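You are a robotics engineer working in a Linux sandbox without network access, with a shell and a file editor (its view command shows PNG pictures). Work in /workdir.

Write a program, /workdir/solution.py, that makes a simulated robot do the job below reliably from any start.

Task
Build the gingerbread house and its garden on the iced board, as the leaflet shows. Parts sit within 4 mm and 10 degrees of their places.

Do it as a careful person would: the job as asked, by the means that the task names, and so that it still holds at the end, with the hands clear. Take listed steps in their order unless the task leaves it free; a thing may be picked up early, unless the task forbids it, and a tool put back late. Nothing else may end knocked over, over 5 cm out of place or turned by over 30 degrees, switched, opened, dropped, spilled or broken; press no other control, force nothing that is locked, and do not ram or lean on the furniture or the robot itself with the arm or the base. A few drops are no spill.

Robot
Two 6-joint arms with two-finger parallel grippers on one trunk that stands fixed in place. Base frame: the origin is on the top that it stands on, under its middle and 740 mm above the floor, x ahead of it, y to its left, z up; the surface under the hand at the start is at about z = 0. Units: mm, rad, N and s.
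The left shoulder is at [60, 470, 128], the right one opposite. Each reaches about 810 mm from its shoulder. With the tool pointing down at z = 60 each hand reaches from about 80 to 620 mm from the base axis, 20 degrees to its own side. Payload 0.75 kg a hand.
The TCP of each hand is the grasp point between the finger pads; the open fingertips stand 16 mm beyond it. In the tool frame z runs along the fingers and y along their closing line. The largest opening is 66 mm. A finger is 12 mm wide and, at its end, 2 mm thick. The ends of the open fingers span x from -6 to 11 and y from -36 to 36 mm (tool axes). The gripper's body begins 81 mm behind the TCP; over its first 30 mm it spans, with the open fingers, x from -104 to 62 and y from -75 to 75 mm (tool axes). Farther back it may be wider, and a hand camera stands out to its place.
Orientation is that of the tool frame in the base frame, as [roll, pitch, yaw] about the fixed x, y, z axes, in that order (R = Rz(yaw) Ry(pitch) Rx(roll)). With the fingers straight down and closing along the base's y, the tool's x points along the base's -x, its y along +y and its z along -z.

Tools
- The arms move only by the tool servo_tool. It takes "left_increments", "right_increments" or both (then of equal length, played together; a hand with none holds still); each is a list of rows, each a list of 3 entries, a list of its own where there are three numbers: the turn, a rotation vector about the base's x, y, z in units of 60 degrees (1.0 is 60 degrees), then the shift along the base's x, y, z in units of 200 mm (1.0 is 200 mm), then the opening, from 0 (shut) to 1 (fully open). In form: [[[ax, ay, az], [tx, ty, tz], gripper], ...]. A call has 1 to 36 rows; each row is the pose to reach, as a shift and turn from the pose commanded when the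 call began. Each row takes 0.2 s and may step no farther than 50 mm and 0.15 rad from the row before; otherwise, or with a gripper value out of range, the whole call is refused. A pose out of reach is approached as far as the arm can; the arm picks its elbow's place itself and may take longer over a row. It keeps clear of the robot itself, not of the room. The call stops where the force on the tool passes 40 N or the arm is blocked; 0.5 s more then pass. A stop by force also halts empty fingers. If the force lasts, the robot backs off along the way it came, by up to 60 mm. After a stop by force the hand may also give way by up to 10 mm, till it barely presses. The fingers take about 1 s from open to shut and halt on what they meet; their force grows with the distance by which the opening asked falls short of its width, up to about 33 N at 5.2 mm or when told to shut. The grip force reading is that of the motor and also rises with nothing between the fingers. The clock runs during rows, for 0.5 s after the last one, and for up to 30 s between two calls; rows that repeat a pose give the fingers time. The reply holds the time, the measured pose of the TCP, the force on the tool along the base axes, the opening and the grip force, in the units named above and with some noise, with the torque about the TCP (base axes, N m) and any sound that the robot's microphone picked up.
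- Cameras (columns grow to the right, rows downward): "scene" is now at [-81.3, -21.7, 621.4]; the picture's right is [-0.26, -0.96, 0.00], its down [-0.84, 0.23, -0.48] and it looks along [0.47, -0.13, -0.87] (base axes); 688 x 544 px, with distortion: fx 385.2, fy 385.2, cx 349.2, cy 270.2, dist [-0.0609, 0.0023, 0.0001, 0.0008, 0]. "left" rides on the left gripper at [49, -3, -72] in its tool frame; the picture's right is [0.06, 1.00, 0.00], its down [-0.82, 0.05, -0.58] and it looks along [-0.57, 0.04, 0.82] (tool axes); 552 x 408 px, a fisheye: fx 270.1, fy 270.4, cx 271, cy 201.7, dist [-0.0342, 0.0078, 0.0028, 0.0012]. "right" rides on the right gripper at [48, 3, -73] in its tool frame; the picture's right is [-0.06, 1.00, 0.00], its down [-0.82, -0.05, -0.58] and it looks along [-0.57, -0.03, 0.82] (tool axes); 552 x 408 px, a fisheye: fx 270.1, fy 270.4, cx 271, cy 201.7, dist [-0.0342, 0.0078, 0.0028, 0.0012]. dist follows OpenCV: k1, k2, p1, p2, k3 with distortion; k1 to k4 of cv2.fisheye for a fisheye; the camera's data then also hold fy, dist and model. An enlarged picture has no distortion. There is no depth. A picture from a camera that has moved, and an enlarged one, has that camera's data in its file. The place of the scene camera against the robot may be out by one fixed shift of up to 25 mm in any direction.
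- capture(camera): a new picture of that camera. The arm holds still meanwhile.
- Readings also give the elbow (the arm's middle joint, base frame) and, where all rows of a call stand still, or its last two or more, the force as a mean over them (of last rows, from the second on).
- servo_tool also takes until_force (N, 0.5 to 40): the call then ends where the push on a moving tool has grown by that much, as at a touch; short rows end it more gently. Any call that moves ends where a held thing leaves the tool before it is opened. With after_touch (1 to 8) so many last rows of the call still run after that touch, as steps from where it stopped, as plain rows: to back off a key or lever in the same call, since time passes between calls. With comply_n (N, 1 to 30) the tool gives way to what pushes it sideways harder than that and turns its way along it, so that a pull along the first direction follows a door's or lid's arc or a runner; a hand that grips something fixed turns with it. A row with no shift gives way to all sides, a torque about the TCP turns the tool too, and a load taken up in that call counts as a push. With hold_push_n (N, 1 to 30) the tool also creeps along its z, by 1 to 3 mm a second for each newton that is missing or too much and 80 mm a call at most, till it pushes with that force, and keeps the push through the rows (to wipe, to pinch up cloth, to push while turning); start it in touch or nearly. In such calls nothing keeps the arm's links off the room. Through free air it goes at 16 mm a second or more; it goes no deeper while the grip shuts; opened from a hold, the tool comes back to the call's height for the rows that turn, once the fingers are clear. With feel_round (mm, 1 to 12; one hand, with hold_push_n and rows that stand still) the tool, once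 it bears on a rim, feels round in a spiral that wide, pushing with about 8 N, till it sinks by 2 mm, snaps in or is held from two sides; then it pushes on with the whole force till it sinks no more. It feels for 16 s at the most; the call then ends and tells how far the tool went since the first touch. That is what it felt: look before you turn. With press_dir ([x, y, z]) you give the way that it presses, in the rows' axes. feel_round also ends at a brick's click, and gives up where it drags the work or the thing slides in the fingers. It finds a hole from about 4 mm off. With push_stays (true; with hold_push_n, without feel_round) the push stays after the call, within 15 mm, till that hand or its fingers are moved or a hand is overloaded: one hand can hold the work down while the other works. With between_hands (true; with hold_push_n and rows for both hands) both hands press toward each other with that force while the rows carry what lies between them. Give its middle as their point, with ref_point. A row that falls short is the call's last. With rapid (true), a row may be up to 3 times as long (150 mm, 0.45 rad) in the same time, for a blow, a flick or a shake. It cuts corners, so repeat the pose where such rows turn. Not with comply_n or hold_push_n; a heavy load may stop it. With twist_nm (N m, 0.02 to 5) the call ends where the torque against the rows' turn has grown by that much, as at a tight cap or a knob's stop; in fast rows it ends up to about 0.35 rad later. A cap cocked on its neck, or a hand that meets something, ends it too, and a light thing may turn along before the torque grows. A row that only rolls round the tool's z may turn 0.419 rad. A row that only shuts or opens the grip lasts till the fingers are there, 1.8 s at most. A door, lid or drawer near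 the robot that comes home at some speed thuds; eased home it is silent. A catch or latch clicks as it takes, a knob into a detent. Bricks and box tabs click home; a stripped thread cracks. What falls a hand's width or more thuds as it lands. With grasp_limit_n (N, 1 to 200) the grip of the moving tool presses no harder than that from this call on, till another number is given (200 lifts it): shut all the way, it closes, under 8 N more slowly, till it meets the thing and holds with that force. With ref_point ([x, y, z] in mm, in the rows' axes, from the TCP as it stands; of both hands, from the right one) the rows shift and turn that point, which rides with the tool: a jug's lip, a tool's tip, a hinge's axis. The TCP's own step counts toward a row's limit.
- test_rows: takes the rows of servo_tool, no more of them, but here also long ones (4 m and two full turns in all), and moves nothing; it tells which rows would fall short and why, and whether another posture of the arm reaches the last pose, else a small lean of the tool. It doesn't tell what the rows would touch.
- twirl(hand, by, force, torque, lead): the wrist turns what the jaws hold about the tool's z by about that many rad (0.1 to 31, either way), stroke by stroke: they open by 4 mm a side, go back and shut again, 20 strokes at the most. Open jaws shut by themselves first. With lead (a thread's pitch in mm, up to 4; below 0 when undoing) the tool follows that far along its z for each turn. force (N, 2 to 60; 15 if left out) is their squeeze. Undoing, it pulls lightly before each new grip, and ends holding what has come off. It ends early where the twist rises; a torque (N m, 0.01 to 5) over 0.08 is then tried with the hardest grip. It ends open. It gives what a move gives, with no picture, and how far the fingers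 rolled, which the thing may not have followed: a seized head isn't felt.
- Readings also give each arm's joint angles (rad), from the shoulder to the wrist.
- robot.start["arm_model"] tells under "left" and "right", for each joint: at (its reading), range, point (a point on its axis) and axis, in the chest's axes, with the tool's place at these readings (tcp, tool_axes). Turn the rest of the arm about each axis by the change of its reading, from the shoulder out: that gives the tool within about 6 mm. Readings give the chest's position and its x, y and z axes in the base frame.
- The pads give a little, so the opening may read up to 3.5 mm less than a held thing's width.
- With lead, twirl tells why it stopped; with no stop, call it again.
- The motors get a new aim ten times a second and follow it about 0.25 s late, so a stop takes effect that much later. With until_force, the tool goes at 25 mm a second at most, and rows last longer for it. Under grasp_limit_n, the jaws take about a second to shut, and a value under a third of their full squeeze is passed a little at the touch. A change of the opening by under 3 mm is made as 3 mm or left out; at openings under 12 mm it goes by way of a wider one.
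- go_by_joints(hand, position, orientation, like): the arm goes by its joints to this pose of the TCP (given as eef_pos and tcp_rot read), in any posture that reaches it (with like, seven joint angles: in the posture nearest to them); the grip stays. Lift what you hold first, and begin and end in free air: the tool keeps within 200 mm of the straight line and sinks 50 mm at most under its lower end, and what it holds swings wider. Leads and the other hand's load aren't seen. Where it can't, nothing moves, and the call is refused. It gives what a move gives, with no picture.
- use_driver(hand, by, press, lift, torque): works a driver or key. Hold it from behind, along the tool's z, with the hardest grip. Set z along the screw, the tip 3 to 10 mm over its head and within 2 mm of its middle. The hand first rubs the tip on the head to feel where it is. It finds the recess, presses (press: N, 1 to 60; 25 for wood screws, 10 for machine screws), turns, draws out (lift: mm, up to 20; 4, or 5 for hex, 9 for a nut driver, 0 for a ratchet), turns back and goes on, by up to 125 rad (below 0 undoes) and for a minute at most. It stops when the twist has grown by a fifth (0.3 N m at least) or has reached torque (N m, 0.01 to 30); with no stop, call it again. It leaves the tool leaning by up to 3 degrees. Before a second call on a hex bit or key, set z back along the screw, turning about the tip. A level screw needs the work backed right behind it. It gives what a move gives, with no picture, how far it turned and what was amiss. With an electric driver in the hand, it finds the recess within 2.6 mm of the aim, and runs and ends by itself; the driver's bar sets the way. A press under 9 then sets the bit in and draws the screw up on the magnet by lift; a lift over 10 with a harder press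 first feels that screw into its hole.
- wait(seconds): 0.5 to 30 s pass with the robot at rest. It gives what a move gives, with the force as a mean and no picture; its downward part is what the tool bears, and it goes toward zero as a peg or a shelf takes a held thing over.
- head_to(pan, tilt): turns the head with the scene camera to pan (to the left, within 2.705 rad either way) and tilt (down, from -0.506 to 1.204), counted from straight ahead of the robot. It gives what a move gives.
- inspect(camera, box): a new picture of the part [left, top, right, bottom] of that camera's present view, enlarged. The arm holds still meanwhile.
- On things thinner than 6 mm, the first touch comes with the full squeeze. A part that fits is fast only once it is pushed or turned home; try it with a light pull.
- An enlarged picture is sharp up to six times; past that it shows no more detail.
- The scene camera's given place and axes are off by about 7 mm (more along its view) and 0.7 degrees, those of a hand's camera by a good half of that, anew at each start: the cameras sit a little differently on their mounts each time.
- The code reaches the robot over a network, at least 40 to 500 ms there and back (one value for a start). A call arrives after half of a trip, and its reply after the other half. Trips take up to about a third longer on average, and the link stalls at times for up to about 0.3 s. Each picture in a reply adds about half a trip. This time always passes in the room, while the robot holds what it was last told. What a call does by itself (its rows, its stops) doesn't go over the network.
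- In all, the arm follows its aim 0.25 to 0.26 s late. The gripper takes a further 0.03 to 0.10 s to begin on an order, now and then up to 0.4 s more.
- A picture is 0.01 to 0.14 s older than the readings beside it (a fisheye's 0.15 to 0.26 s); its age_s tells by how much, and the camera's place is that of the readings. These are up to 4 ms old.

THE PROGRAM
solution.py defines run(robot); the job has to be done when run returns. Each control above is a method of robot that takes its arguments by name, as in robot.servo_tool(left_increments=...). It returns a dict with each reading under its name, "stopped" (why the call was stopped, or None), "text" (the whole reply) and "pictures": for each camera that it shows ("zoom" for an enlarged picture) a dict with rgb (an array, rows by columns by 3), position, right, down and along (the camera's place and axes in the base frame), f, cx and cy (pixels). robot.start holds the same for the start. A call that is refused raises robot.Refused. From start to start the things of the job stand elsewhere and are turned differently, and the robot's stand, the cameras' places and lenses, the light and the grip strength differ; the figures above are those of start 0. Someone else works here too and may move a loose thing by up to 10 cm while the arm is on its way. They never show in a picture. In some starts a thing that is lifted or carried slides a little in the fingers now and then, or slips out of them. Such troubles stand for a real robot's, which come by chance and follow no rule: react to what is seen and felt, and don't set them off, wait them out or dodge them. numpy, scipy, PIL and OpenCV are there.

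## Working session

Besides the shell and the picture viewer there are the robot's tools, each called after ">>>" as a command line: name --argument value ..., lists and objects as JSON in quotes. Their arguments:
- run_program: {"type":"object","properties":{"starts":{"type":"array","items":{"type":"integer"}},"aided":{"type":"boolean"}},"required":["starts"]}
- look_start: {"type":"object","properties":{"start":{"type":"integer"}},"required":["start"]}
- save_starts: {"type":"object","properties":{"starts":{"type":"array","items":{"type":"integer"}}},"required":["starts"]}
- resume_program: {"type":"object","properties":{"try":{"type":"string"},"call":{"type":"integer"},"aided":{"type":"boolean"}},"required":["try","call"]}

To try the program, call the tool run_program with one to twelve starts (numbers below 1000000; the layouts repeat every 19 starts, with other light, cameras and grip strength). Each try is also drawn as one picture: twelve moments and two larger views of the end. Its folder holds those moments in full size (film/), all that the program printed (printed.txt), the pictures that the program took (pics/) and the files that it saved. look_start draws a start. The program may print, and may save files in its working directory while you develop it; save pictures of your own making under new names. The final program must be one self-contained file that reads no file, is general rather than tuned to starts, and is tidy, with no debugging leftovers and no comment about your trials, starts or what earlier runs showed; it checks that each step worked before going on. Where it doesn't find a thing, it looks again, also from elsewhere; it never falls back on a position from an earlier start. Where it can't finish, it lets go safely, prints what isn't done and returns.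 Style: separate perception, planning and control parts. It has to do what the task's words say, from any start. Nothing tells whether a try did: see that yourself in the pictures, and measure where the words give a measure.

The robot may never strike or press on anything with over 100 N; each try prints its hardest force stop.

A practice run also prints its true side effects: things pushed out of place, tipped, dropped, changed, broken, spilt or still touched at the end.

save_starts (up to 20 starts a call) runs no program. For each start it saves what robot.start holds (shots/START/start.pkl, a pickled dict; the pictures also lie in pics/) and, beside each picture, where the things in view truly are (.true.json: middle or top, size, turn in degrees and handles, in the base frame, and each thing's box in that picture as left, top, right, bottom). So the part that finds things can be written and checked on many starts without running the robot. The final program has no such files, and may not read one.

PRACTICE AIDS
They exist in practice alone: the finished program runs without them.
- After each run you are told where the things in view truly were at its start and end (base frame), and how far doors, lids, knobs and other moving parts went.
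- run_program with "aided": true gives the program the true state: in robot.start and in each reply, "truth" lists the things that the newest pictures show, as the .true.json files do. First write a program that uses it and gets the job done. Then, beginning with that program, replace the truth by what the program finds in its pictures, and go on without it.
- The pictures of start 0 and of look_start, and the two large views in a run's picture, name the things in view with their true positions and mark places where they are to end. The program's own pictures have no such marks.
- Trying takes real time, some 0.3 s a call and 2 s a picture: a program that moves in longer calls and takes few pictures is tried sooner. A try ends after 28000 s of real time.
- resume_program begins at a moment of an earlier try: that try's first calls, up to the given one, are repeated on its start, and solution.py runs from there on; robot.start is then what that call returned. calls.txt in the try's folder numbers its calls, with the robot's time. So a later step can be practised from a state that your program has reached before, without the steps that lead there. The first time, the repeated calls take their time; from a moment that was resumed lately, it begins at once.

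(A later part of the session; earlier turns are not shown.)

```bash
cd /workdir; cat src/35_search.py
```

```text
# ======================================================================================================================
# Perception: searching pictures for things
# ======================================================================================================================

WORK_AREA = np.array([[-40.0, -690.0], [740.0, 690.0]])
RACK_LOADS = {"house rack": ("wall", "wall", "door gable", "window gable"),
              "garden rack": ("fence", "fence", "man", "tree", "tree")}
BISCUITS = {name for names in RACK_LOADS.values() for name in names}
LOOSE_PARTS = ("roof", "roof", "chimney", "snowman", *("red gumdrop", "yellow gumdrop", "green gumdrop") * 2)


class Thing(Frame):
    """A named shape. It is lost while its pose isn't known.

    showing is how well it last agreed with the scene camera's picture, and source is the pose that it was taken from.
    """

    def __init__(self, name, pose=np.eye(4), parent=None, lost=False):
        super().__init__(pose, None, SHAPES[name], parent)
        self.name, self.lost, self.showing, self.source = name, lost, None, None

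    @property
    def centre(self):
        return apply(self.world, self.shape.centre)

    @property
    def points(self):
        return apply(self.world, self.shape.points)

    def doubt_place(self, shifts, turns):
        """Set the doubt from standard deviations along and about the world's axes, at the thing's centre."""
        carry = carry_twist(shift(*-self.centre) @ self.world)
        self.doubt = carry @ spread(shifts, turns) @ carry.T

    def doubt_rest(self, size):
        """Set the doubt of a thing at rest whose place is unsure by about this many mm and degrees."""
        upright = self.world[2, 2] > 0.98
        if upright and self.name in BISCUITS:
            self.doubt = spread((size, size, 0.3), (size, 0.3, size))
        elif upright and self.parent is None:
            self.doubt_place((size, size, 0.2), (0.1, 0.1, size))
        else:
            self.doubt_place((size, size, size / 2), size)


def surroundings(points, margin):
    """The corners of a box round the points that is wider by the margin."""
    return box(*zip(points.min(0) - (margin, margin, 0), points.max(0) + (margin, margin, margin / 2)), WHITE)[0]


def is_round(name):
    return name == "snowman" or name.endswith("gumdrop")


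def grounded(name, attitude):
    """The pose of a thing in this attitude on the top, with its centre over the origin."""
    shape = SHAPES[name]
    return shift(*-apply(attitude, shape.centre)[:2], -apply(attitude, shape.points)[:, 2].min().round()) @ attitude


def fallen_attitudes(name):
    """The ways in which a part comes to rest other than standing."""
    if name in BISCUITS or name == "snowman":
        return [turn(x=np.pi / 2)]
    if name == "roof":
        return [turn(y=np.pi - 0.38), turn(x=np.pi - 0.26)]
    return [turn(x=np.pi / 2), turn(x=np.pi)] + [turn(y=np.pi / 2)] * (name == "chimney")


def resting_poses(name, step, fallen):
    """The different poses of a thing over the origin, with its yaw in steps."""
    poses = []
    for attitude in fallen_attitudes(name) if fallen else [np.eye(4)]:
        span = 2 * np.pi
        if abs(attitude[2, 2]) > 0.999 and name not in ("board", *RACK_LOADS):
            span = step if is_round(name) else np.pi
        poses += [turn(z=yaw) @ grounded(name, attitude) for yaw in np.arange(0, span - step / 2, step)]
    return poses


def pixel_grid(xs, ys):
    return np.stack(np.meshgrid(xs, ys), -1).astype(float)


def widen(mask, pixels):
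    disc = cv2.getStructuringElement(cv2.MORPH_ELLIPSE, (2 * pixels + 1,) * 2)
    return cv2.dilate(mask.astype(np.uint8), disc) > 0


def in_work_area(places, margin=0):
    return ((places[..., :2] > WORK_AREA[0] + margin) & (places[..., :2] < WORK_AREA[1] - margin)).all(-1)


def known_colours(view, bodies):
    """The colour that the known things give to each pixel, worked out on every other one."""
    grid = pixel_grid(*(np.arange(0.5, size + 0.5, 2) for size in view.size))
    colours = first_hits(view, grid.reshape(-1, 2), bodies)[1].reshape(grid.shape[:2])
    return colours.repeat(2, 0).repeat(2, 1)[:view.size[1], :view.size[0]]


def lightness(view):
    """How much brighter each pixel is than the bare top would be there, as a logarithm."""
    grid, light = pixel_grid(*(np.arange(size) for size in view.size)), view.looks[..., 3]
    across, down = np.moveaxis(grid / view.size - 0.5, -1, 0)
    terms = np.stack([np.ones_like(down), across, down, across ** 2, across * down, down ** 2], -1)
    pale = view.likeness(MARBLE) > 0.9
    top = pale & in_work_area(view.on_level(grid, 0), 60)
    top = top if top.mean() > 0.1 else pale | (pale.mean() < 0.1)
    level = np.median(light[top])
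    for slack in (0.4, 0.25, 0.15):
        sure = top & (np.abs(light - level) < slack)
        known = terms[sure][::7]
        level = terms @ np.linalg.solve(known.T @ known + np.diag([1e-3] + [5] * 5), known.T @ light[sure][::7])
    return (light - level).astype(np.float32)


def agreement(view, thing, bodies):
    """How well the view's colours agree, from 0 to 1, where a thing should show; None if too little of it would."""
    pixels = view.project(thing.points)[0]
    pixels = pixel_grid(*np.linspace(pixels.min(0), pixels.max(0), 24).T).reshape(-1, 2)
    depths, colours = first_hits(view, pixels, [thing])
    coloured = (colours != MARBLE) & (colours != WHITE)
    shows = coloured & view.holds(pixels) & (depths <= first_hits(view, pixels, bodies)[0])
    if shows.sum() <= 0.3 * coloured.sum():
        return None
    seen, drawn = pick_up(view.looks, pixels[shows, None])[:, 0, :3], LOOKS[colours[shows]]
    return 2 * (seen * drawn).sum() / (seen ** 2 + drawn ** 2).sum()


class Novelty:
    """What a view shows beyond the known things, as looks in which the bare top is zero and white is below it."""

    LOOKS = LOOKS.copy()
    LOOKS[[WHITE, BLUE], 2] = -0.3, -0.17

    def __init__(self, view, bodies):
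        self.view, self.bodies, known = view, bodies, known_colours(view, bodies)
        near_known, light = widen(known != MARBLE, 3), lightness(view)
        self.looks = view.looks[..., :3].copy()
        self.looks[..., 2] -= np.clip(1.3 * light - 0.08, 0, 0.3) * view.likeness(WHITE) * ~near_known
        busy = cv2.morphologyEx(light, cv2.MORPH_GRADIENT, np.ones((5, 5))) > 0.3
        odd = ~widen(~busy, 1) | (np.linalg.norm(self.looks, axis=2) > 0.17)
        self.cluttered = ~widen(~widen(~widen(~(odd & ~near_known), 1), 4), 3)
        for colour in np.unique(known[known != MARBLE]):
            near, look = widen(known == colour, 3), self.LOOKS[colour]
            share = np.clip(self.looks[near] @ look / (look @ look), 0, 1.45)
            misses = np.linalg.norm(self.looks[near] - share[:, None] * look, axis=1)
            self.looks[near] *= (misses > 0.1 + 0.15 * share * np.linalg.norm(look))[:, None]

    def seeds(self, shape):
        """Places in the work area, not hemmed in by clutter, where the shape's colours gather at about its size."""
        blobs = np.max([np.maximum(1 - np.linalg.norm(self.looks - look, axis=2) / np.linalg.norm(look), 0)
                        for look in self.LOOKS[np.unique(shape.colours[:shape.bulk])]], axis=0)
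        middle = self.view.on_level(self.view.size / 2, 0)
        size = min(0.45 * shape.radius * self.view.f / self.view.project(middle)[1], 50)
        peaks = cv2.GaussianBlur(blobs, (0, 0), 0.7 * size) - 0.7 * cv2.GaussianBlur(blobs, (0, 0), 2 * size)
        rows, columns = np.nonzero((peaks == cv2.dilate(peaks, np.ones((2 * int(size) + 3,) * 2))) & (peaks > 0.02))
        places = self.view.on_level(np.c_[columns, rows][np.argsort(-peaks[rows, columns])], shape.centre[2])
        angles = np.arange(16) * np.pi / 8
        ring = (shape.radius + 22) * np.c_[np.cos(angles), np.sin(angles), 0 * angles]
        return [place[:2] for place in places if in_work_area(place, 30)
                and (shape.radius > 75 or self.is_cluttered(place * (1, 1, 0) + ring).mean() < 0.6)]

    def match(self, group, place, poses):
        """Of the given poses of the group's first thing, shifted to near a place, the best one and its score up to 1."""
        view, thing, half, reach = self.view, group[0], 24, 11
        thing.pose = shift(*place) @ poses[0]
        points = np.concatenate([body.points for body in group])
        centre = np.r_[place, points[:, 2].max() / 2]
        middle, depth = view.project(centre)
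        cell = 1.2 * np.linalg.norm(points - centre, axis=1).max() * view.f / depth / half
        grid = middle + cell * pixel_grid(*[np.arange(-half - reach, half + reach + 1)] * 2)
        blur = np.hypot(1.2 / cell, 0.8)
        depths = first_hits(view, grid.reshape(-1, 2), self.bodies)[0].reshape(grid.shape[:2])
        shows = (depths > np.linalg.norm(centre - view.camera.world[:3, 3])) & view.holds(grid, 0)
        patch = cv2.GaussianBlur(pick_up(self.looks, grid) * shows[..., None], (0, 0), 0.8)
        shows = shows.astype(np.float32).clip(0.3, 1)
        power, pixels, best = (patch ** 2).sum(2), grid[reach:-reach, reach:-reach].reshape(-1, 2), (0, thing.pose)
        for pose in poses:
            thing.pose = shift(*place) @ pose
            colours = first_hits(view, pixels, group)[1].reshape(2 * half + 1, -1)
            drawn = cv2.GaussianBlur(self.LOOKS[colours], (0, 0), blur)
            window = widen(colours != MARBLE, 3 + int(blur)).astype(np.float32)
            shared, seen, sought = (cv2.matchTemplate(image, template, cv2.TM_CCORR) for image, template in
                                    ((patch, drawn), (power, window), (shows, (drawn ** 2).sum(2))))
            scores = 2 * shared / (seen + sought + 1e-3)
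            if scores.max() > best[0]:
                offset = cell * (np.array(np.unravel_index(scores.argmax(), scores.shape)[::-1]) - reach)
                best = scores.max(), shift(*view.on_level(middle + offset, centre[2]) - centre) @ thing.pose
        return best

    def candidates(self, group, fallen):
        """Likely places of the centre of the group's first thing, the best first."""
        shape, poses = group[0].shape, resting_poses(group[0].name, 20 * DEG, fallen)
        seeds, places = self.seeds(shape)[:max(600 // len(poses), 20) if shape.radius < 40 else 8], []
        for score, pose in sorted((self.match(group, place, poses) for place in seeds), key=lambda match: -match[0]):
            place = apply(pose, shape.centre)[:2]
            if score > 0.5 and all(np.linalg.norm(place - other) > shape.radius / 2 for other in places):
                places.append(place)
        return places

    def is_cluttered(self, points):
        columns, rows = np.clip(self.view.project(points)[0].round(), 0, self.view.size - 1).astype(int).T
        return self.cluttered[rows, columns]

    def clutter(self, places):
        """For places on the top, the greatest height that something unknown standing there could have."""
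        heights, rising = np.zeros(len(places), np.float32), np.arange(len(places))
        for height in np.arange(0, 400, 5):
            rising = rising[self.is_cluttered(np.c_[places[rising], np.full(len(rising), height)])]
            heights[rising] = height + 5
        return heights


def verdict(fit, things, view=None):
    """True if the fit found the things' outlines, False if it didn't, and None if too little of them should show."""
    met, sought = np.sum([fit.support(thing, view) for thing in things], axis=0)
    return None if sought < 20 else bool(met > 0.42 * sought)


class Scene:
    """The things of the job and where they are. The world's axes are the robot's, as the scene camera gives them."""

    def __init__(self):
        self.board = Thing("board", lost=True)
        self.things, self.grippers = [self.board], []
        floor, pitch = rack_layout()
        for name, load in RACK_LOADS.items():
            rack = Thing(name, lost=True)
            self.things += [rack] + [Thing(part, shift(0, (index - (len(load) - 1) / 2) * pitch, floor), rack, True)
                                     for index, part in enumerate(load)]
        self.things += [Thing(name, lost=True) for name in LOOSE_PARTS]

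    @property
    def known(self):
        return [thing for thing in self.things if not thing.lost]

    @property
    def bodies(self):
        return self.known + self.grippers

    def group(self, thing):
        """The thing and all that stands on it."""
        return [thing] + [other for other in self.things if other is not thing and other.rides_on(thing)]

    def lose(self, thing):
        thing.attach(None)
        for member in self.group(thing):
            member.lost, member.showing = True, None

    def confirm(self, eye, thing):
        """Look closely at a known thing and correct its pose. It is lost if it should show there and doesn't."""
        targets = [member for member in self.group(thing) if not member.lost]
        view = eye.view(surroundings(np.concatenate([target.points for target in targets]), 15))
        thing.doubt_rest(0.7 if thing.parent is self.board else 2.5)
        fit = Fit([thing], [(view, targets)], self.bodies).seek(shift(*thing.centre), (9, 9, 0, 0, 0, 10))
        seen = verdict(fit, targets)
        LOG("confirm", thing.name, seen, fit.departure() / np.repeat([1, DEG], 3), fit=fit)
        if not seen:
            fit.undo()
        if seen is False and (thing.parent is not self.board or (agreement(view, thing, self.bodies) or 1) < 0.7):
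            self.lose(thing)

    def examine(self, eye, thing, place, fallen):
        """Look closely at a place. If the lost thing is there, it is found."""
        group, bodies = self.group(thing), self.bodies
        thing.pose, reach = shift(*place), thing.shape.radius + 20
        top = max(member.points[:, 2].max() for member in group)
        view = eye.view(box(*(middle + np.multiply(SIDES, reach) for middle in place), (0, top), WHITE)[0])
        novelty, poses = Novelty(view, bodies), resting_poses(thing.name, 15 * DEG, fallen)
        pose = novelty.match(group, place, poses)[1]
        place = apply(pose, thing.shape.centre)[:2]
        poses = [turn(z=yaw * DEG) @ shift(*-place) @ pose for yaw in np.arange(-9, 10, 3)]
        (score, pose), fits = novelty.match(group, place, poses), []
        for quarter in range(4 if thing is self.board else 1):
            thing.pose = pose @ turn(z=quarter * np.pi / 2)
            loose = fallen or not eye.settled
            thing.doubt_place((8, 8, 15 if loose else 0.2), (6, 6, 8) if loose else (0.1, 0.1, 8))
            fit = Fit([thing], [(view, group)], bodies + group).scan(shift(*thing.centre), (12, 12, 0, 0, 0, 6)).refine()
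            met, sought = np.sum([fit.support(member) for member in group], axis=0)
            fits.append((met / max(sought, 1), thing.pose, verdict(fit, group), fit))
        share, thing.pose, seen, fit = max(fits, key=lambda entry: entry[0])
        LOG("examine", thing.name, place.round(), round(score, 2), round(share, 2), fit=fit)
        if seen and share > 0.6 and score + share > 1.5:
            for member in group:
                member.lost = False
        return not thing.lost

    def search(self, eye, things, fallen=False, view=None):
        """Look for those of the things that are lost in a camera's whole view."""
        view = view or eye.view()
        for name in dict.fromkeys(thing.name for thing in things):
            lost = [thing for thing in things if thing.name == name and thing.lost]
            if lost:
                for place in Novelty(view, self.bodies).candidates(self.group(lost[0]), fallen)[:len(lost) + 3]:
                    if lost and self.examine(eye, lost[0], place, fallen):
                        lost.pop(0)

    def review(self, eye, view):
        """Check that the known things are still where they were, and search for those that are lost."""
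        for thing in self.known:
            held = thing.parent is not None and thing.parent not in self.things
            share = None if thing.lost or held else agreement(view, thing, self.bodies)
            if share is not None and share < (0.65 if thing.showing is None else thing.showing - 0.05):
                LOG("agreement", thing.name, share, thing.showing)
                self.confirm(eye, thing)
            thing.showing = share
        self.search(eye, [thing for thing in self.things if thing.parent is None], view=view)

    def level(self, eye):
        """Correct the scene camera's pose so that the board, as that camera found it, lies flat on the top."""
        flat = shift(*self.board.pose[:2, 3]) @ turn(z=yaw_of(self.board.pose))
        eye.frame.pose, self.board.pose = flat @ inverse(self.board.pose) @ eye.frame.pose, flat
        eye.settled = True
```

```bash
cd /workdir; cat src/40_planning.py src/55_eye.py
```

```text
# ======================================================================================================================
# Planning: where the parts belong, how they can be held, and how the arms get there
# ======================================================================================================================

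Seat = namedtuple("Seat", "label name pose aside")
Grasps = namedtuple("Grasps", "poses widths lifts costs")
Plan = namedtuple("Plan", "cost arm grasp goal kind taker taking", defaults=[None] * 6)

PAD = np.array([3.0, 0.0, 13.0])
FULL_OPENING, FINGER_GAP = 66.0, 4.7


def leaflet_seats():
    """The parts' places on the board in the leaflet's order. aside leads clear of a taller neighbour on the way in."""
    layout = board_layout()
    top, house = layout["top"], layout["house"]
    sides = {"left": -1, "right": 1}
    slope, eave, ridge = 40.1 * DEG, (64.2, 0, 50.6), 101.0

    def seat(label, name, x, y, pose=np.eye(4), aside=0.0):
        return Seat(f"{label} {name}".strip(), name, shift(x, y, top) @ pose, np.array([0, aside, 0]))

    def pair(name, x, y, pose=np.eye(4), aside=0.0):
        return [seat(label, name, side * x, y, turn(z=(1 - side) * np.pi / 2) @ pose, aside)
                for label, side in sides.items()]

    x, y, pitch = layout["path"]
    return [seat("", "window gable", 0, house + layout["gable"]),
            *pair("wall", layout["wall"], house, turn(z=np.pi / 2), -5),
            seat("", "door gable", 0, house - layout["gable"], aside=-8),
            *pair("roof", 0, house, shift(*eave) @ turn(y=slope) @ shift(x=-41)),
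            seat("", "chimney", 0, house, shift(z=ridge)),
            *pair("tree", *layout["tree"]),
            seat("", "snowman", *layout["snowman"]), seat("", "man", *layout["man"]),
            *(place for row, colour in enumerate(("red", "yellow", "green"))
              for place in pair(f"{colour} gumdrop", x, y - row * pitch)),
            *pair("fence", *layout["fence"])]


def symmetries(name):
    count = 24 if is_round(name) else 2
    return np.array([turn(z=2 * np.pi * index / count) for index in range(count)])


def is_low(name):
    return name == "fence" or name.endswith("gumdrop")


def squeeze(name):
    """A grip that holds a part without harm: sweets dent, and a roof is held by its sweet."""
    return 11 if name in BISCUITS or name == "chimney" else 6


def way_out(pose):
    """The direction in which the fingers come to a part in this pose and leave it."""
    return pose[:3, 2] if pose[2, 2] > 0.7 else UP


def gripper_cloud():
    """Points on the gripper, the side to which each moves as it opens, and the clearance that each needs."""
    sections = np.array([(16, -1.8, 8.1, 0, 1.7), (-45, -24.1, 20.1, 6.1, 28.6), (-81, -30, 30, 6.1, 30)])
    points = []
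    for z in (16, 12, 7, 1, -6, -14, -23, -33, -45, -57, -69):
        left, right, inner, outer = (np.interp(-z, -sections[:, 0], sizes) for sizes in sections[:, 1:].T)
        corners = [(left, inner), (right, inner), (left, outer), ((left + right) / 2, outer), (right, outer)]
        points += [(x, side * y, z, side) for x, y in corners for side in SIDES]
    for sizes in hand_boxes():
        steps = [np.linspace(low, high, int((high - low) / spacing) + 2) for (low, high), spacing in zip(sizes, (22, 22, 60))]
        points += [(*point, 0) for point in itertools.product(*steps)
                   if point[2] == sizes[2][1] or (point[0] in sizes[0] and point[1] in sizes[1])]
    points = np.array(points, np.float32)
    return points[:, :3], points[:, 3:] * np.float32([0, 0.5, 0]), np.minimum(2 + 0.05 * (16 - points[:, 2]), 10)


CLOUD, CLOUD_SIDES, CLOUD_NEEDS = gripper_cloud()


def gripper_points(tools, openings):
    tools = tools.astype(np.float32)
    points = CLOUD + CLOUD_SIDES * np.float32(openings)[..., None, None]
    return points @ np.swapaxes(tools[..., :3, :3], -1, -2) + tools[..., None, :3, 3]


def pinch_spots(name):
    """Where a part can be pinched: a frame whose y is the closing line, the width there, and a cost."""
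    gable = [(0, 82), (18, 68), (38, 52)]
    faces = {"wall": [(0, 33), (0, 44), (22, 45)], "tree": [(0, 56), (0, 40), (6, 39), (11, 20)], "window gable": gable,
             "man": [(0, 53), (0, 37), (15, 41)], "fence": [(0, 16.5), (8, 23), (24, 23)], "door gable": gable}
    across = turn(z=np.pi / 2)
    spots = [(shift(x, 0, z), THICKNESS, 0.015 * abs(x) + 0.1 * rank)
             for rank, spot in enumerate(faces.get(name, [])) for x, z in {spot, (-spot[0], spot[1])}]
    if name == "fence":
        spots += [(shift(z=21) @ across, 57.0, 1.2)]
    if name == "chimney":
        spots += [(shift(z=28), 23.8, 0), (shift(z=28) @ across, 33.6, 0.1)]
    height, width = {"roof": (12, 18), "snowman": (14, 25)}.get(name, (9, 17.8))
    return spots or [(shift(z=height) @ turn(z=yaw), width, 0) for yaw in np.arange(12) * np.pi / 12]


@functools.cache
def grasps_of(name):
    """The tool's poses in a part's axes at which the open gripper is clear of the part and of the icing at its foot."""
    shape, found = SHAPES[name], []
    tilts = np.arange(-60, 61, 12) if is_round(name) or name == "roof" else np.arange(-120, 121, 10)
    for (spot, width, cost), tilt, flip in itertools.product(pinch_spots(name), tilts, (0, np.pi)):
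        pose = spot @ turn(y=tilt * DEG) @ TOOL_DOWN @ turn(z=flip) @ shift(*-PAD)
        if name not in BISCUITS:
            lowest = 8.0 if name == "roof" else 6.2
            pose = shift(z=max(lowest - gripper_points(pose, width)[:10, 2].min(), 0)) @ pose
        if (shape.clearance(gripper_points(pose, width + 2 * FINGER_GAP)) > 0.5 * CLOUD_NEEDS).all():
            lifts = np.arange(30, 150, 5)
            shut = gripper_points(pose, 0)[:80] + lifts[:, None, None] * UP
            lift = lifts[(shape.clearance(shut.reshape(-1, 3)).reshape(len(lifts), -1).min(1) > 5).argmax()]
            found.append((pose, width, lift, cost))
    return Grasps(*map(np.array, zip(*found)))


def board_handles(forward):
    """Poses in which the open fingertips push the board: inside the last gable's icing, or behind the far edge."""
    spot, opening = (shift(0, 72, board_layout()["top"] + 3), 50) if forward else (shift(0, 126, 6), FULL_OPENING)
    poses = np.array([spot @ turn(x=tilt * DEG) @ turn(z=side * np.pi / 2) @ TOOL_DOWN @ shift(-3, 0, -16)
                      for tilt in np.arange(-40, 11, 5) for side in SIDES])
    return Grasps(poses, *(np.full(len(poses), value) for value in (opening - 2 * FINGER_GAP, 30, 0)))


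@functools.cache
def skin(name):
    """Points all over a part, some 8 mm apart."""
    shape = SHAPES[name]
    axes = [np.linspace(low, high, int((high - low) / 8) + 2) for low, high in zip(shape.low, shape.high)]
    points = np.stack(np.meshgrid(*axes), -1).reshape(-1, 3)
    return points[shape.clearance(points) < 4]


def some(grasps, chosen):
    return Grasps(*(values[chosen] for values in grasps))


def cheapest(grasps, most=None):
    """The possible ones of the grasps, by rising cost."""
    return some(grasps, np.argsort(grasps.costs)[:np.isfinite(grasps.costs).sum()][:most])


class Heights:
    """The height of what stands at each cell of the work area, and the greatest heights within growing radii."""

    CELL, RADII, FAR = 1.5, np.array([1, 2, 3, 4, 6, 8, 11, 14]), 21.0
    SIZE = (np.ptp(WORK_AREA, axis=0) / CELL).astype(int)
    PLACES = WORK_AREA[0] + CELL * (np.moveaxis(np.indices(SIZE), 0, -1) + 0.5)

    def __init__(self, clutter, bodies):
        top = clutter.copy()
        for body in bodies:
            low, high = self.cells(body.points.min(0)), self.cells(body.points.max(0)) + 1
            window = slice(low[0], high[0]), slice(low[1], high[1])
            eye = np.r_[body.centre[:2], 1e5]
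            rays = unit(np.c_[self.PLACES[window].reshape(-1, 2) - eye[:2], np.full(top[window].size, -eye[2])])
            depths = body.shape.cast(apply(inverse(body.world), eye), rays @ body.world[:3, :3], False)[0]
            top[window] = np.maximum(top[window], (eye[2] + depths * rays[:, 2]).reshape(top[window].shape))
        discs = (cv2.getStructuringElement(cv2.MORPH_ELLIPSE, (2 * radius + 1,) * 2) for radius in self.RADII)
        self.levels = np.stack([cv2.dilate(top, disc) for disc in discs], -1)
        self.gaps = np.float32([-np.inf, *self.CELL * self.RADII[:-1]])

    @classmethod
    def of_clutter(cls, novelty, columns):
        """The heights of unknown things. Whatever seems very tall is a leaflet, which leans back from its foot."""
        heights = novelty.clutter(cls.PLACES.reshape(-1, 2)).reshape(cls.SIZE)
        for column in columns:
            heights[np.linalg.norm(cls.PLACES - column.centre[:2], axis=2) < column.shape.high[0] + 25] = 0
        tall = ~widen(~widen(heights > 200, 14), 14)
        heights[widen(tall, 14) & (heights > 15)] = 15
        return np.where(tall, 45 + 2.1 * cls.CELL * tall.cumsum(0), heights).astype(np.float32)

    def cells(self, points):
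        return np.clip((points[..., :2] - WORK_AREA[0]) / self.CELL, 0, self.SIZE - 1).astype(int)

    def is_bare(self, points, level):
        """Whether nothing stands within the radius of that level of the points."""
        cells = self.cells(points)
        return self.levels[cells[..., 0], cells[..., 1], level] < 1

    def clearance(self, points):
        cells = self.cells(points)
        above = points[..., 2:] - self.levels[cells[..., 0], cells[..., 1]]
        return np.minimum(np.maximum(above, self.gaps).min(-1), self.FAR)


class Planner:
    """Chooses grasps, goals and paths among the things of one height map. A cost of inf means that it can't be done."""

    DETOUR, CROSSING = 2.0, 20.0

    def __init__(self, heights, arms):
        self.heights, self.arms = heights, arms

    def clearances(self, arm, joints, openings, cargo=np.zeros((0, 3))):
        """The clearances of the gripper's points, and the least of those of the forearm and of what is carried."""
        _, elbow, wrist, tool = arm.linkage.links(joints + arm.model.bend(joints))
        tool = arm.model.foot @ tool
        forearm = apply(arm.model.foot, np.linspace(wrist, elbow, 12, axis=-2)[..., :9, :]) - 32 * UP
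        cargo = cargo @ np.swapaxes(tool[..., :3, :3], -1, -2) + tool[..., None, :3, 3]
        return (self.heights.clearance(gripper_points(tool, openings)),
                self.heights.clearance(np.concatenate([forearm, cargo], -2)).min(-1))

    def leeway(self, arm, joints, openings):
        """The clearance of gripper and forearm as a multiple of what they need, up to 2."""
        hand, forearm = self.clearances(arm, joints, openings)
        return np.minimum(np.minimum((hand / CLOUD_NEEDS).min(-1), forearm / 10), 2)

    def route(self, arm, start, goal, opening, cargo):
        """The legs of a way between two sets of joint angles: up, across and down. None if there is no such way."""
        def clearance(joints):
            hand, rest = self.clearances(arm, joints, opening, cargo)
            return np.minimum(hand.min(-1), rest)

        ends = []
        for end in (start, goal):
            column = arm.linkage.raised(end, np.arange(0.0, 261, 20))
            leeway = self.leeway(arm, column, opening)
            ends.append(column[np.cumprod(leeway >= 0.7 * min(leeway[0], 1), dtype=bool)])
        best, needed = (8, None), self.CROSSING
        for up, down in sorted(itertools.product(*(range(len(column)) for column in ends)), key=sum):
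            steps = int(np.abs(ends[0][up] - ends[1][down]).max() / 0.025) + 2
            across = np.linspace(ends[0][up], ends[1][down], steps)
            if clearance(across[::4]).min() > best[0] and (least := clearance(across).min()) > best[0]:
                best = least, [ends[0][:up + 1], across[-1:], ends[1][down::-1]]
            if best[0] >= needed:
                break
        return best[1]

    def costs(self, arm, poses, grasps):
        """For each pose of a part and each grasp, the cost of holding it there and of coming and going."""
        tools = poses[:, None] @ grasps.poses
        lifted = tools.copy()
        lifted[..., :3, 3] += np.array([way_out(pose) for pose in poses])[:, None] * grasps.lifts[:, None]
        joints, lifted = arm.model.joints(tools), arm.model.joints(lifted)
        room = np.minimum(arm.linkage.room(joints), arm.linkage.room(lifted))
        tilts = np.arccos(np.clip(-tools[..., 2, 2], -1, 1))
        costs = np.full(room.shape, np.inf)
        reached = np.argwhere((room > 0.02) & (tilts < 80 * DEG) & (np.abs(joints - lifted).max(-1) < 0.6))
        for first in range(0, len(reached), 1000):
            chosen = tuple(reached[first:first + 1000].T)
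            leeway = self.leeway(arm, joints[chosen], grasps.widths[chosen[1]] + 2 * FINGER_GAP)
            costs[chosen] = np.where(leeway > 0.7, (2 - leeway) ** 2, np.inf)
        return costs + 0.5 * tilts ** 2 + np.maximum(1 - room / 0.15, 0) ** 2 + arm.aversion(joints)

    def vantage(self, arm, target, tilts=(0.2, 0.6)):
        """The joint angles from which the hand's camera sees the target and the arm's model has the most to learn."""
        sight, tools = inverse(arm.tool.world) @ arm.eye.frame.world, []
        for tilt, heading, yaw, distance in itertools.product(tilts, range(6), np.arange(12) / 2, (270, 340)):
            attitude = turn(z=heading) @ turn(y=tilt) @ turn(z=yaw) @ TOOL_DOWN @ turn(*to_twist(sight)[3:])
            tools.append(shift(*target) @ attitude @ shift(z=-distance) @ inverse(sight))
        tools, best = np.array(tools), (-np.inf, None)
        joints = arm.model.joints(tools[tools[:, 2, 3] > (150 if arm.model.sightings else 195)])
        joints = joints[arm.linkage.room(joints) > 0.12]
        for posture in joints[self.leeway(arm, joints, FULL_OPENING) >= 2]:
            gain = np.linalg.slogdet(arm.model.doubt(posture))[1] if arm.model.sightings else 0
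            best = max(best, (gain - 0.4 * np.abs(posture - arm.joints).max(), posture), key=lambda entry: entry[0])
        return best[1]

    def display(self, arm, eye):
        """The joint angles with which the cargo is shown to a camera, as nearly as can be along the closing line."""
        poses = self.meeting_poses(arm.cargo.name)
        tools = poses @ inverse(arm.cargo.pose)
        sight = np.einsum("ni,nij->nj", unit(tools[:, :3, 3] - eye.frame.world[:3, 3]), tools[:, :3, :3])
        costs = self.costs(arm, poses, arm.held)[:, 0] + 3 * (np.maximum(sight[:, 2], 0.5) - np.abs(sight[:, 1]))
        return arm.model.joints(tools[costs.argmin()]) if np.isfinite(costs.min()) else arm.home

    def holds(self, part):
        """For each arm, the grasps with the cost of taking the part by them where it lies."""
        grasps = grasps_of(part.name)
        return {arm: grasps._replace(costs=grasps.costs + self.costs(arm, part.world[None], grasps)[0])
                for arm in self.arms}

    def direct(self, holds, goals, kind):
        """The cheapest way to carry a part straight to one of the goals."""
        best = Plan(np.inf)
        for arm, grasps in holds.items():
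            grasps = cheapest(grasps)
            totals = grasps.costs + self.costs(arm, goals, grasps)
            if totals.min(initial=np.inf) < best.cost:
                pose, grasp = np.unravel_index(totals.argmin(), totals.shape)
                best = Plan(totals.min(), arm, some(grasps, grasp), goals[pose], kind)
        return best

    def plan(self, name, holds, goal):
        """The cheapest way to the goal: straight there, or by way of the top or the other hand, twice if need be."""
        goals, grasps = goal @ symmetries(name), grasps_of(name)
        best = self.direct(holds, goals, "seat")
        if best.cost < self.DETOUR + 0.5:
            return best
        takings = {arm: grasps._replace(costs=grasps.costs + self.costs(arm, goals[:2], grasps).min(0))
                   for arm in self.arms}
        best = min(best, *self.detours(name, holds, takings), key=lambda plan: plan.cost)
        if best.arm or name not in BISCUITS:
            return best
        for arm, last in zip(self.arms[::-1], [cheapest(options, 30) for options in takings.values()]):
            onward = (crowding(last, grasps).T + last.costs).min(1, initial=np.inf)
            takings[arm] = grasps._replace(costs=grasps.costs + onward + self.DETOUR)
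        return min(self.detours(name, holds, takings), key=lambda plan: plan.cost)

    def detours(self, name, holds, takings):
        """For each pair of arms, the cheapest change of grasp: in the air for a biscuit, and else on the top."""
        in_air = name in BISCUITS
        poses, plans = self.meeting_poses(name) if in_air else self.free_poses(name), [Plan(np.inf)]
        for arm, taker in itertools.product(holds, takings):
            first, second = cheapest(holds[arm], 100), cheapest(takings[taker], 100)
            if len(poses) and len(first.poses) and len(second.poses) and not (in_air and arm is taker):
                totals = ((first.costs + self.costs(arm, poses, first))[:, :, None] + self.DETOUR
                          + (second.costs + self.costs(taker, poses, second))[:, None])
                totals += crowding(first, second) if in_air else 0
                pose, grasp, taking = np.unravel_index(totals.argmin(), totals.shape)
                plans.append(Plan(totals.min(), arm, some(first, grasp), poses[pose], "hand" if in_air else "top",
                                  taker, some(second, taking)))
        return plans

    @staticmethod
    def meeting_poses(name):
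        return np.array([shift(x, y, 220) @ turn(z=yaw) @ turn(x=lean) @ shift(*-SHAPES[name].centre)
                         for x, y in ((300, 0), (370, 0)) for yaw in np.arange(12) * np.pi / 6
                         for lean in (0, -0.8, 0.8)])

    def free_poses(self, name, attitude=np.eye(4)):
        """Poses in which a part would rest well clear of other things, between the arms."""
        places = pixel_grid(np.arange(110, 520, 30), np.arange(-390, 391, 30)).reshape(-1, 2)
        disc = pixel_grid(*[np.linspace(-1, 1, 9)] * 2).reshape(-1, 2)
        disc = (SHAPES[name].radius - 3) * disc[np.linalg.norm(disc, axis=1) <= 1]
        places = places[self.heights.is_bare(places[:, None] + disc, -2).all(1)]
        places = places[np.argsort(np.linalg.norm((places - (240, 0)) * (0.6, 1), axis=1))[:24]]
        return np.array([shift(*place) @ turn(z=yaw) @ grounded(name, attitude)
                         for place in places for yaw in np.arange(12) * np.pi / 6]).reshape(-1, 4, 4)


def crowding(grasps, takings):
    """For each pair of grasps on one part, the cost of the two grippers' nearness."""
    costs = np.zeros((len(grasps.poses), len(takings.poses)))
    points = gripper_points(takings.poses, takings.widths + 2 * FINGER_GAP)
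    for row, (pose, width) in enumerate(zip(grasps.poses, grasps.widths)):
        local = apply(inverse(pose), points).reshape(-1, 3)
        gaps = [SHAPES["hand"].clearance(local)] + [
            SHAPES[f"finger {side}"].clearance(local - (0, side * width / 2, 0)) for side in SIDES]
        leeway = (np.min(gaps, axis=0).reshape(points.shape[:2]) / (CLOUD_NEEDS + 3)).min(1)
        costs[row] = np.where(leeway > 1, np.maximum(2 - leeway, 0) ** 2, np.inf)
    return costs


# ======================================================================================================================
# Control: cameras
# ======================================================================================================================

def camera_pose(picture):
    pose = shift(*picture["position"])
    pose[:3, :3] = Rotation.from_matrix(np.c_[picture["right"], picture["down"], picture["along"]]).as_matrix()
    return pose


class Eye:
    """One of the robot's cameras. It is settled once its pose has been corrected from its own pictures."""

    def __init__(self, robot, name, mount=None):
        self.robot, self.name, self.mount, self.settled = robot, name, mount, False
        picture = robot.capture(camera=name)["pictures"][name]
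        self.frame = Frame(camera_pose(picture))
        self.frame.attach(mount)
        self.cast, self.size = colour_cast(picture["rgb"]), np.array(picture["rgb"].shape[1::-1])
        self.matrix = np.array([[picture["f"], 0, picture["cx"]], [0, picture["fy"], picture["cy"]], [0, 0, 1]])
        self.lens = cv2.fisheye if picture["model"] == "fisheye" else cv2
        self.distortion = np.array(picture["dist"], float)

    def view(self, points=None):
        """A new picture without distortion, enlarged on the given points of the world or else of all in view."""
        low, high = np.zeros(2), self.size
        if points is not None:
            local = apply(inverse(self.frame.world), points)
            local[:, 2] = np.maximum(local[:, 2], 0.7 * np.linalg.norm(local[:, :2], axis=1))
            pixels = self.lens.projectPoints(local[None], np.zeros(3), np.zeros(3), self.matrix, self.distortion)[0]
            low, high = (np.clip(ends, 0, self.size) for ends in (pixels.min((0, 1)), pixels.max((0, 1))))
            half = np.maximum((high - low) / 2, self.size / 12)
            middle = np.clip((high + low) / 2, half, self.size - half)
            low, high = middle - half, middle + half
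        reply = self.robot.inspect(camera=self.name, box=[int(value) for value in (*low, *high)])
        return View(reply["pictures"]["zoom"], self.frame, self.cast, self.mount)
```

```bash
cd /workdir; cat src/60_control.py
```

```text
# ======================================================================================================================
# Control: arms
# ======================================================================================================================

ARM_SIDES = {"left": 1, "right": -1}
BRISK, STEADY, SLOW, GENTLE = 42.0, 32.0, 9.0, 3.0


class Setback(Exception):
    """A step didn't work. The job then takes stock and tries again."""


class Friction:
    """How far each joint rests from its command: a band that is set by the joint's load and tuned from the readings."""

    MIDDLES = np.array([[0, 3.0, 7.2, 0.3, -0.5, 0], [0, 29.0, 0, 9.0, 6.0, 0]]) / 1000
    HALF_WIDTHS = np.array([[2.7, 8.8, 7.9, 2.3, 3.7, 3.6], [0, 16.0, 0, 0, 0, 0]]) / 1000

    def __init__(self, linkage):
        self.linkage, self.tuning = linkage, np.zeros(6)

    def lag(self, joints, ways):
        """Reading minus command after a move in these directions; a way of 0 gives the middle of the band."""
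        loads = self.linkage.loads(joints)
        middle = self.MIDDLES[0] + self.MIDDLES[1] * loads + self.tuning
        return middle - ways * (self.HALF_WIDTHS[0] + self.HALF_WIDTHS[1] * np.abs(loads))

    def learn(self, ways, errors):
        self.tuning += 0.12 * np.abs(ways) * np.clip(errors, -0.01, 0.01)


class Arm:
    """One arm. Its tool frame follows the readings through the arm's model and a correction from the latest look."""

    READING_WEIGHT = np.linalg.inv(spread(0.12, 0.05))
    JOINT_WEIGHT = np.eye(6) / 0.00055 ** 2

    def __init__(self, robot, side):
        self.robot, self.side, self.sign = robot, side, ARM_SIDES[side]
        self.model = ArmModel((60, 470 * self.sign, 128))
        self.linkage, self.friction = self.model.linkage, Friction(self.model.linkage)
        self.home = self.linkage.joints(shift(290, 480 * self.sign, 270) @ TOOL_DOWN)
        self.tool, self.correction = Frame(np.eye(4)), np.eye(4)
        self.hand = Thing("hand", parent=self.tool)
        self.fingers = [Thing(f"finger {side}", parent=self.tool) for side in SIDES]
        self.opening, self.mishaps = FULL_OPENING, []
        self.eye = self.cargo = self.grasp = None
        self.read(robot.start)
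        self.anchor()

    @property
    def held(self):
        """The grasp in which the cargo now is, as a set of one."""
        return Grasps(*(np.array([value]) for value in (inverse(self.cargo.pose), *self.grasp[1:])))

    def read(self, reply):
        pose = shift(*reply[f"{self.side}_eef_pos"])
        pose[:3, :3] = Rotation.from_euler("xyz", reply[f"{self.side}_tcp_rot"]).as_matrix()
        joints = np.delete(reply[f"{self.side}_joint angles"], 2) * np.where([1, 0, 0, 1, 0, 1], -self.sign, 1)
        slopes = self.linkage.jacobian(joints)
        pull = slopes.T @ self.READING_WEIGHT @ between(self.linkage.tool(joints), pose)
        self.joints = joints + np.linalg.solve(self.JOINT_WEIGHT + slopes.T @ self.READING_WEIGHT @ slopes, pull)
        self.width = reply[f"{self.side}_grip_width"]
        self.correct(self.correction)
        for side, finger in zip(SIDES, self.fingers):
            finger.pose = shift(y=side * self.width / 2)

    def correct(self, correction):
        self.correction, self.tool.pose = correction, self.model.tool(self.joints) @ correction

    def trust_look(self):
        """Keep the tool's pose that a fit has given, for the moves near by."""
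        self.correct(inverse(self.model.tool(self.joints)) @ self.tool.pose)

    def joints_for(self, tool):
        return self.model.joints(tool @ inverse(self.correction))

    def aversion(self, joints):
        """The cost of postures near those in which something went wrong."""
        return sum(1.5 * np.exp(-((joints - mishap) ** 2).sum(-1) / 0.25 ** 2) for mishap in self.mishaps)

    def anchor(self):
        """Command the pose in which the arm rests, so that the command is known."""
        self.command = self.joints - self.friction.lag(self.joints, np.zeros(6))
        pose = self.linkage.tool(self.command)
        with contextlib.suppress(self.robot.Refused):
            self.read(self.robot.go_by_joints(hand=self.side, position=pose[:3, 3].tolist(),
                                              orientation=Rotation.from_matrix(pose[:3, :3]).as_euler("xyz").tolist()))

    def send(self, commands, **options):
        start = self.linkage.tool(self.command)
        rows = [[(to_twist(pose @ inverse(start))[3:] / (60 * DEG)).tolist(),
                 ((pose - start)[:3, 3] / 200).tolist(), self.opening / FULL_OPENING]
                for pose in self.linkage.tool(np.array(commands))]
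        try:
            reply = self.robot.servo_tool(**{f"{self.side}_increments": rows}, **options)
        except self.robot.Refused as refusal:
            raise Setback(f"a move of the {self.side} arm was refused") from refusal
        self.command = commands[-1]
        self.read(reply)
        if reply["stopped"] or "out of reach" in reply["text"]:
            self.robot.wait(seconds=1.5)
            self.mishaps.append(self.joints)
            self.anchor()
            raise Setback(f"the {self.side} arm was stopped: {reply['stopped'] or 'out of reach'}")

    def steps(self, corners, pace):
        """Joint angles after the first corner and through the others, at most pace mm apart."""
        path = []
        for start, end in zip(corners, corners[1:]):
            poses = self.linkage.tool(np.linspace(start, end, 13))
            moves = np.linalg.norm([between(*pair).reshape(2, 3) for pair in zip(poses, poses[1:])], axis=2).max(0)
            path += list(np.linspace(start, end, int(12 * max(moves * (1, 340)) / pace) + 2)[1:])
        return path

    def follow(self, legs, pace, touching=False):
        """Go through legs of joint angles, with a pause after each. The commands lead the joints by their friction."""
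        path = [self.joints]
        for leg in legs:
            path += self.steps([path[-1], *leg], pace) + [leg[-1]]
        resting, ways, commands = self.joints, np.zeros(6), [self.command]
        for joints in path[1:-1]:
            moving = np.abs(joints - resting) > 0.0009
            ways = np.where(moving, np.sign(joints - resting), ways)
            slack = moving * (resting - self.friction.lag(resting, ways) - commands[-1])
            if np.abs(slack).max() > 0.008:
                commands.append(commands[-1] + 0.8 * slack)
            resting = np.where(moving, joints, resting)
            commands.append(np.where(ways, resting - self.friction.lag(joints, ways), commands[-1]))
        commands = self.steps(commands, 48)
        for first in range(0, len(commands), 36):
            self.send(commands[first:first + 36])
        LOG("move", self.side, path[0], commands[0], path[-1], ways, self.command, self.joints, touching)
        if not touching:
            self.friction.learn(ways, self.joints - resting)

    def glide(self, tools, pace, touching=False):
        """Go in straight lines through these poses of the tool, as far as the joints' limits allow."""
        legs = []
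        for start, end in zip([self.tool.pose, *tools], tools):
            count = int(np.linalg.norm((end - start)[:3, 3]) / pace) + 2
            legs.append(self.joints_for(np.array([blend(start, end, share) for share in np.linspace(0, 1, count)[1:]])))
        low, high = np.minimum(self.linkage.low, self.joints), np.maximum(self.linkage.high, self.joints)
        self.follow([np.clip(leg, low, high) for leg in legs], 1.5 * pace, touching)

    def miss(self, tool, frame):
        """The twist by which a frame that rides on the tool is off where it would be with the tool at this pose."""
        return between(tool @ frame, self.tool.pose @ frame)

    def settle(self, tool, frame, slack):
        """Correct the tool's pose until the frame is within the slack of its place along each of its axes."""
        for _ in range(2):
            if (np.abs(self.miss(tool, frame)[:3]) > slack).any():
                self.glide([tool], GENTLE)
        LOG("settle", self.side, self.miss(tool, frame) / np.repeat([1, DEG], 3))

    def rest(self):
        """Come to rest, as a hand camera's picture is older than the readings."""
        self.read(self.robot.wait(seconds=0.5))

    def open(self, opening):
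        self.opening = min(opening, FULL_OPENING)
        self.send([self.command])

    def shut(self, force):
        self.opening = 0
        self.send([self.command], grasp_limit_n=force)
```

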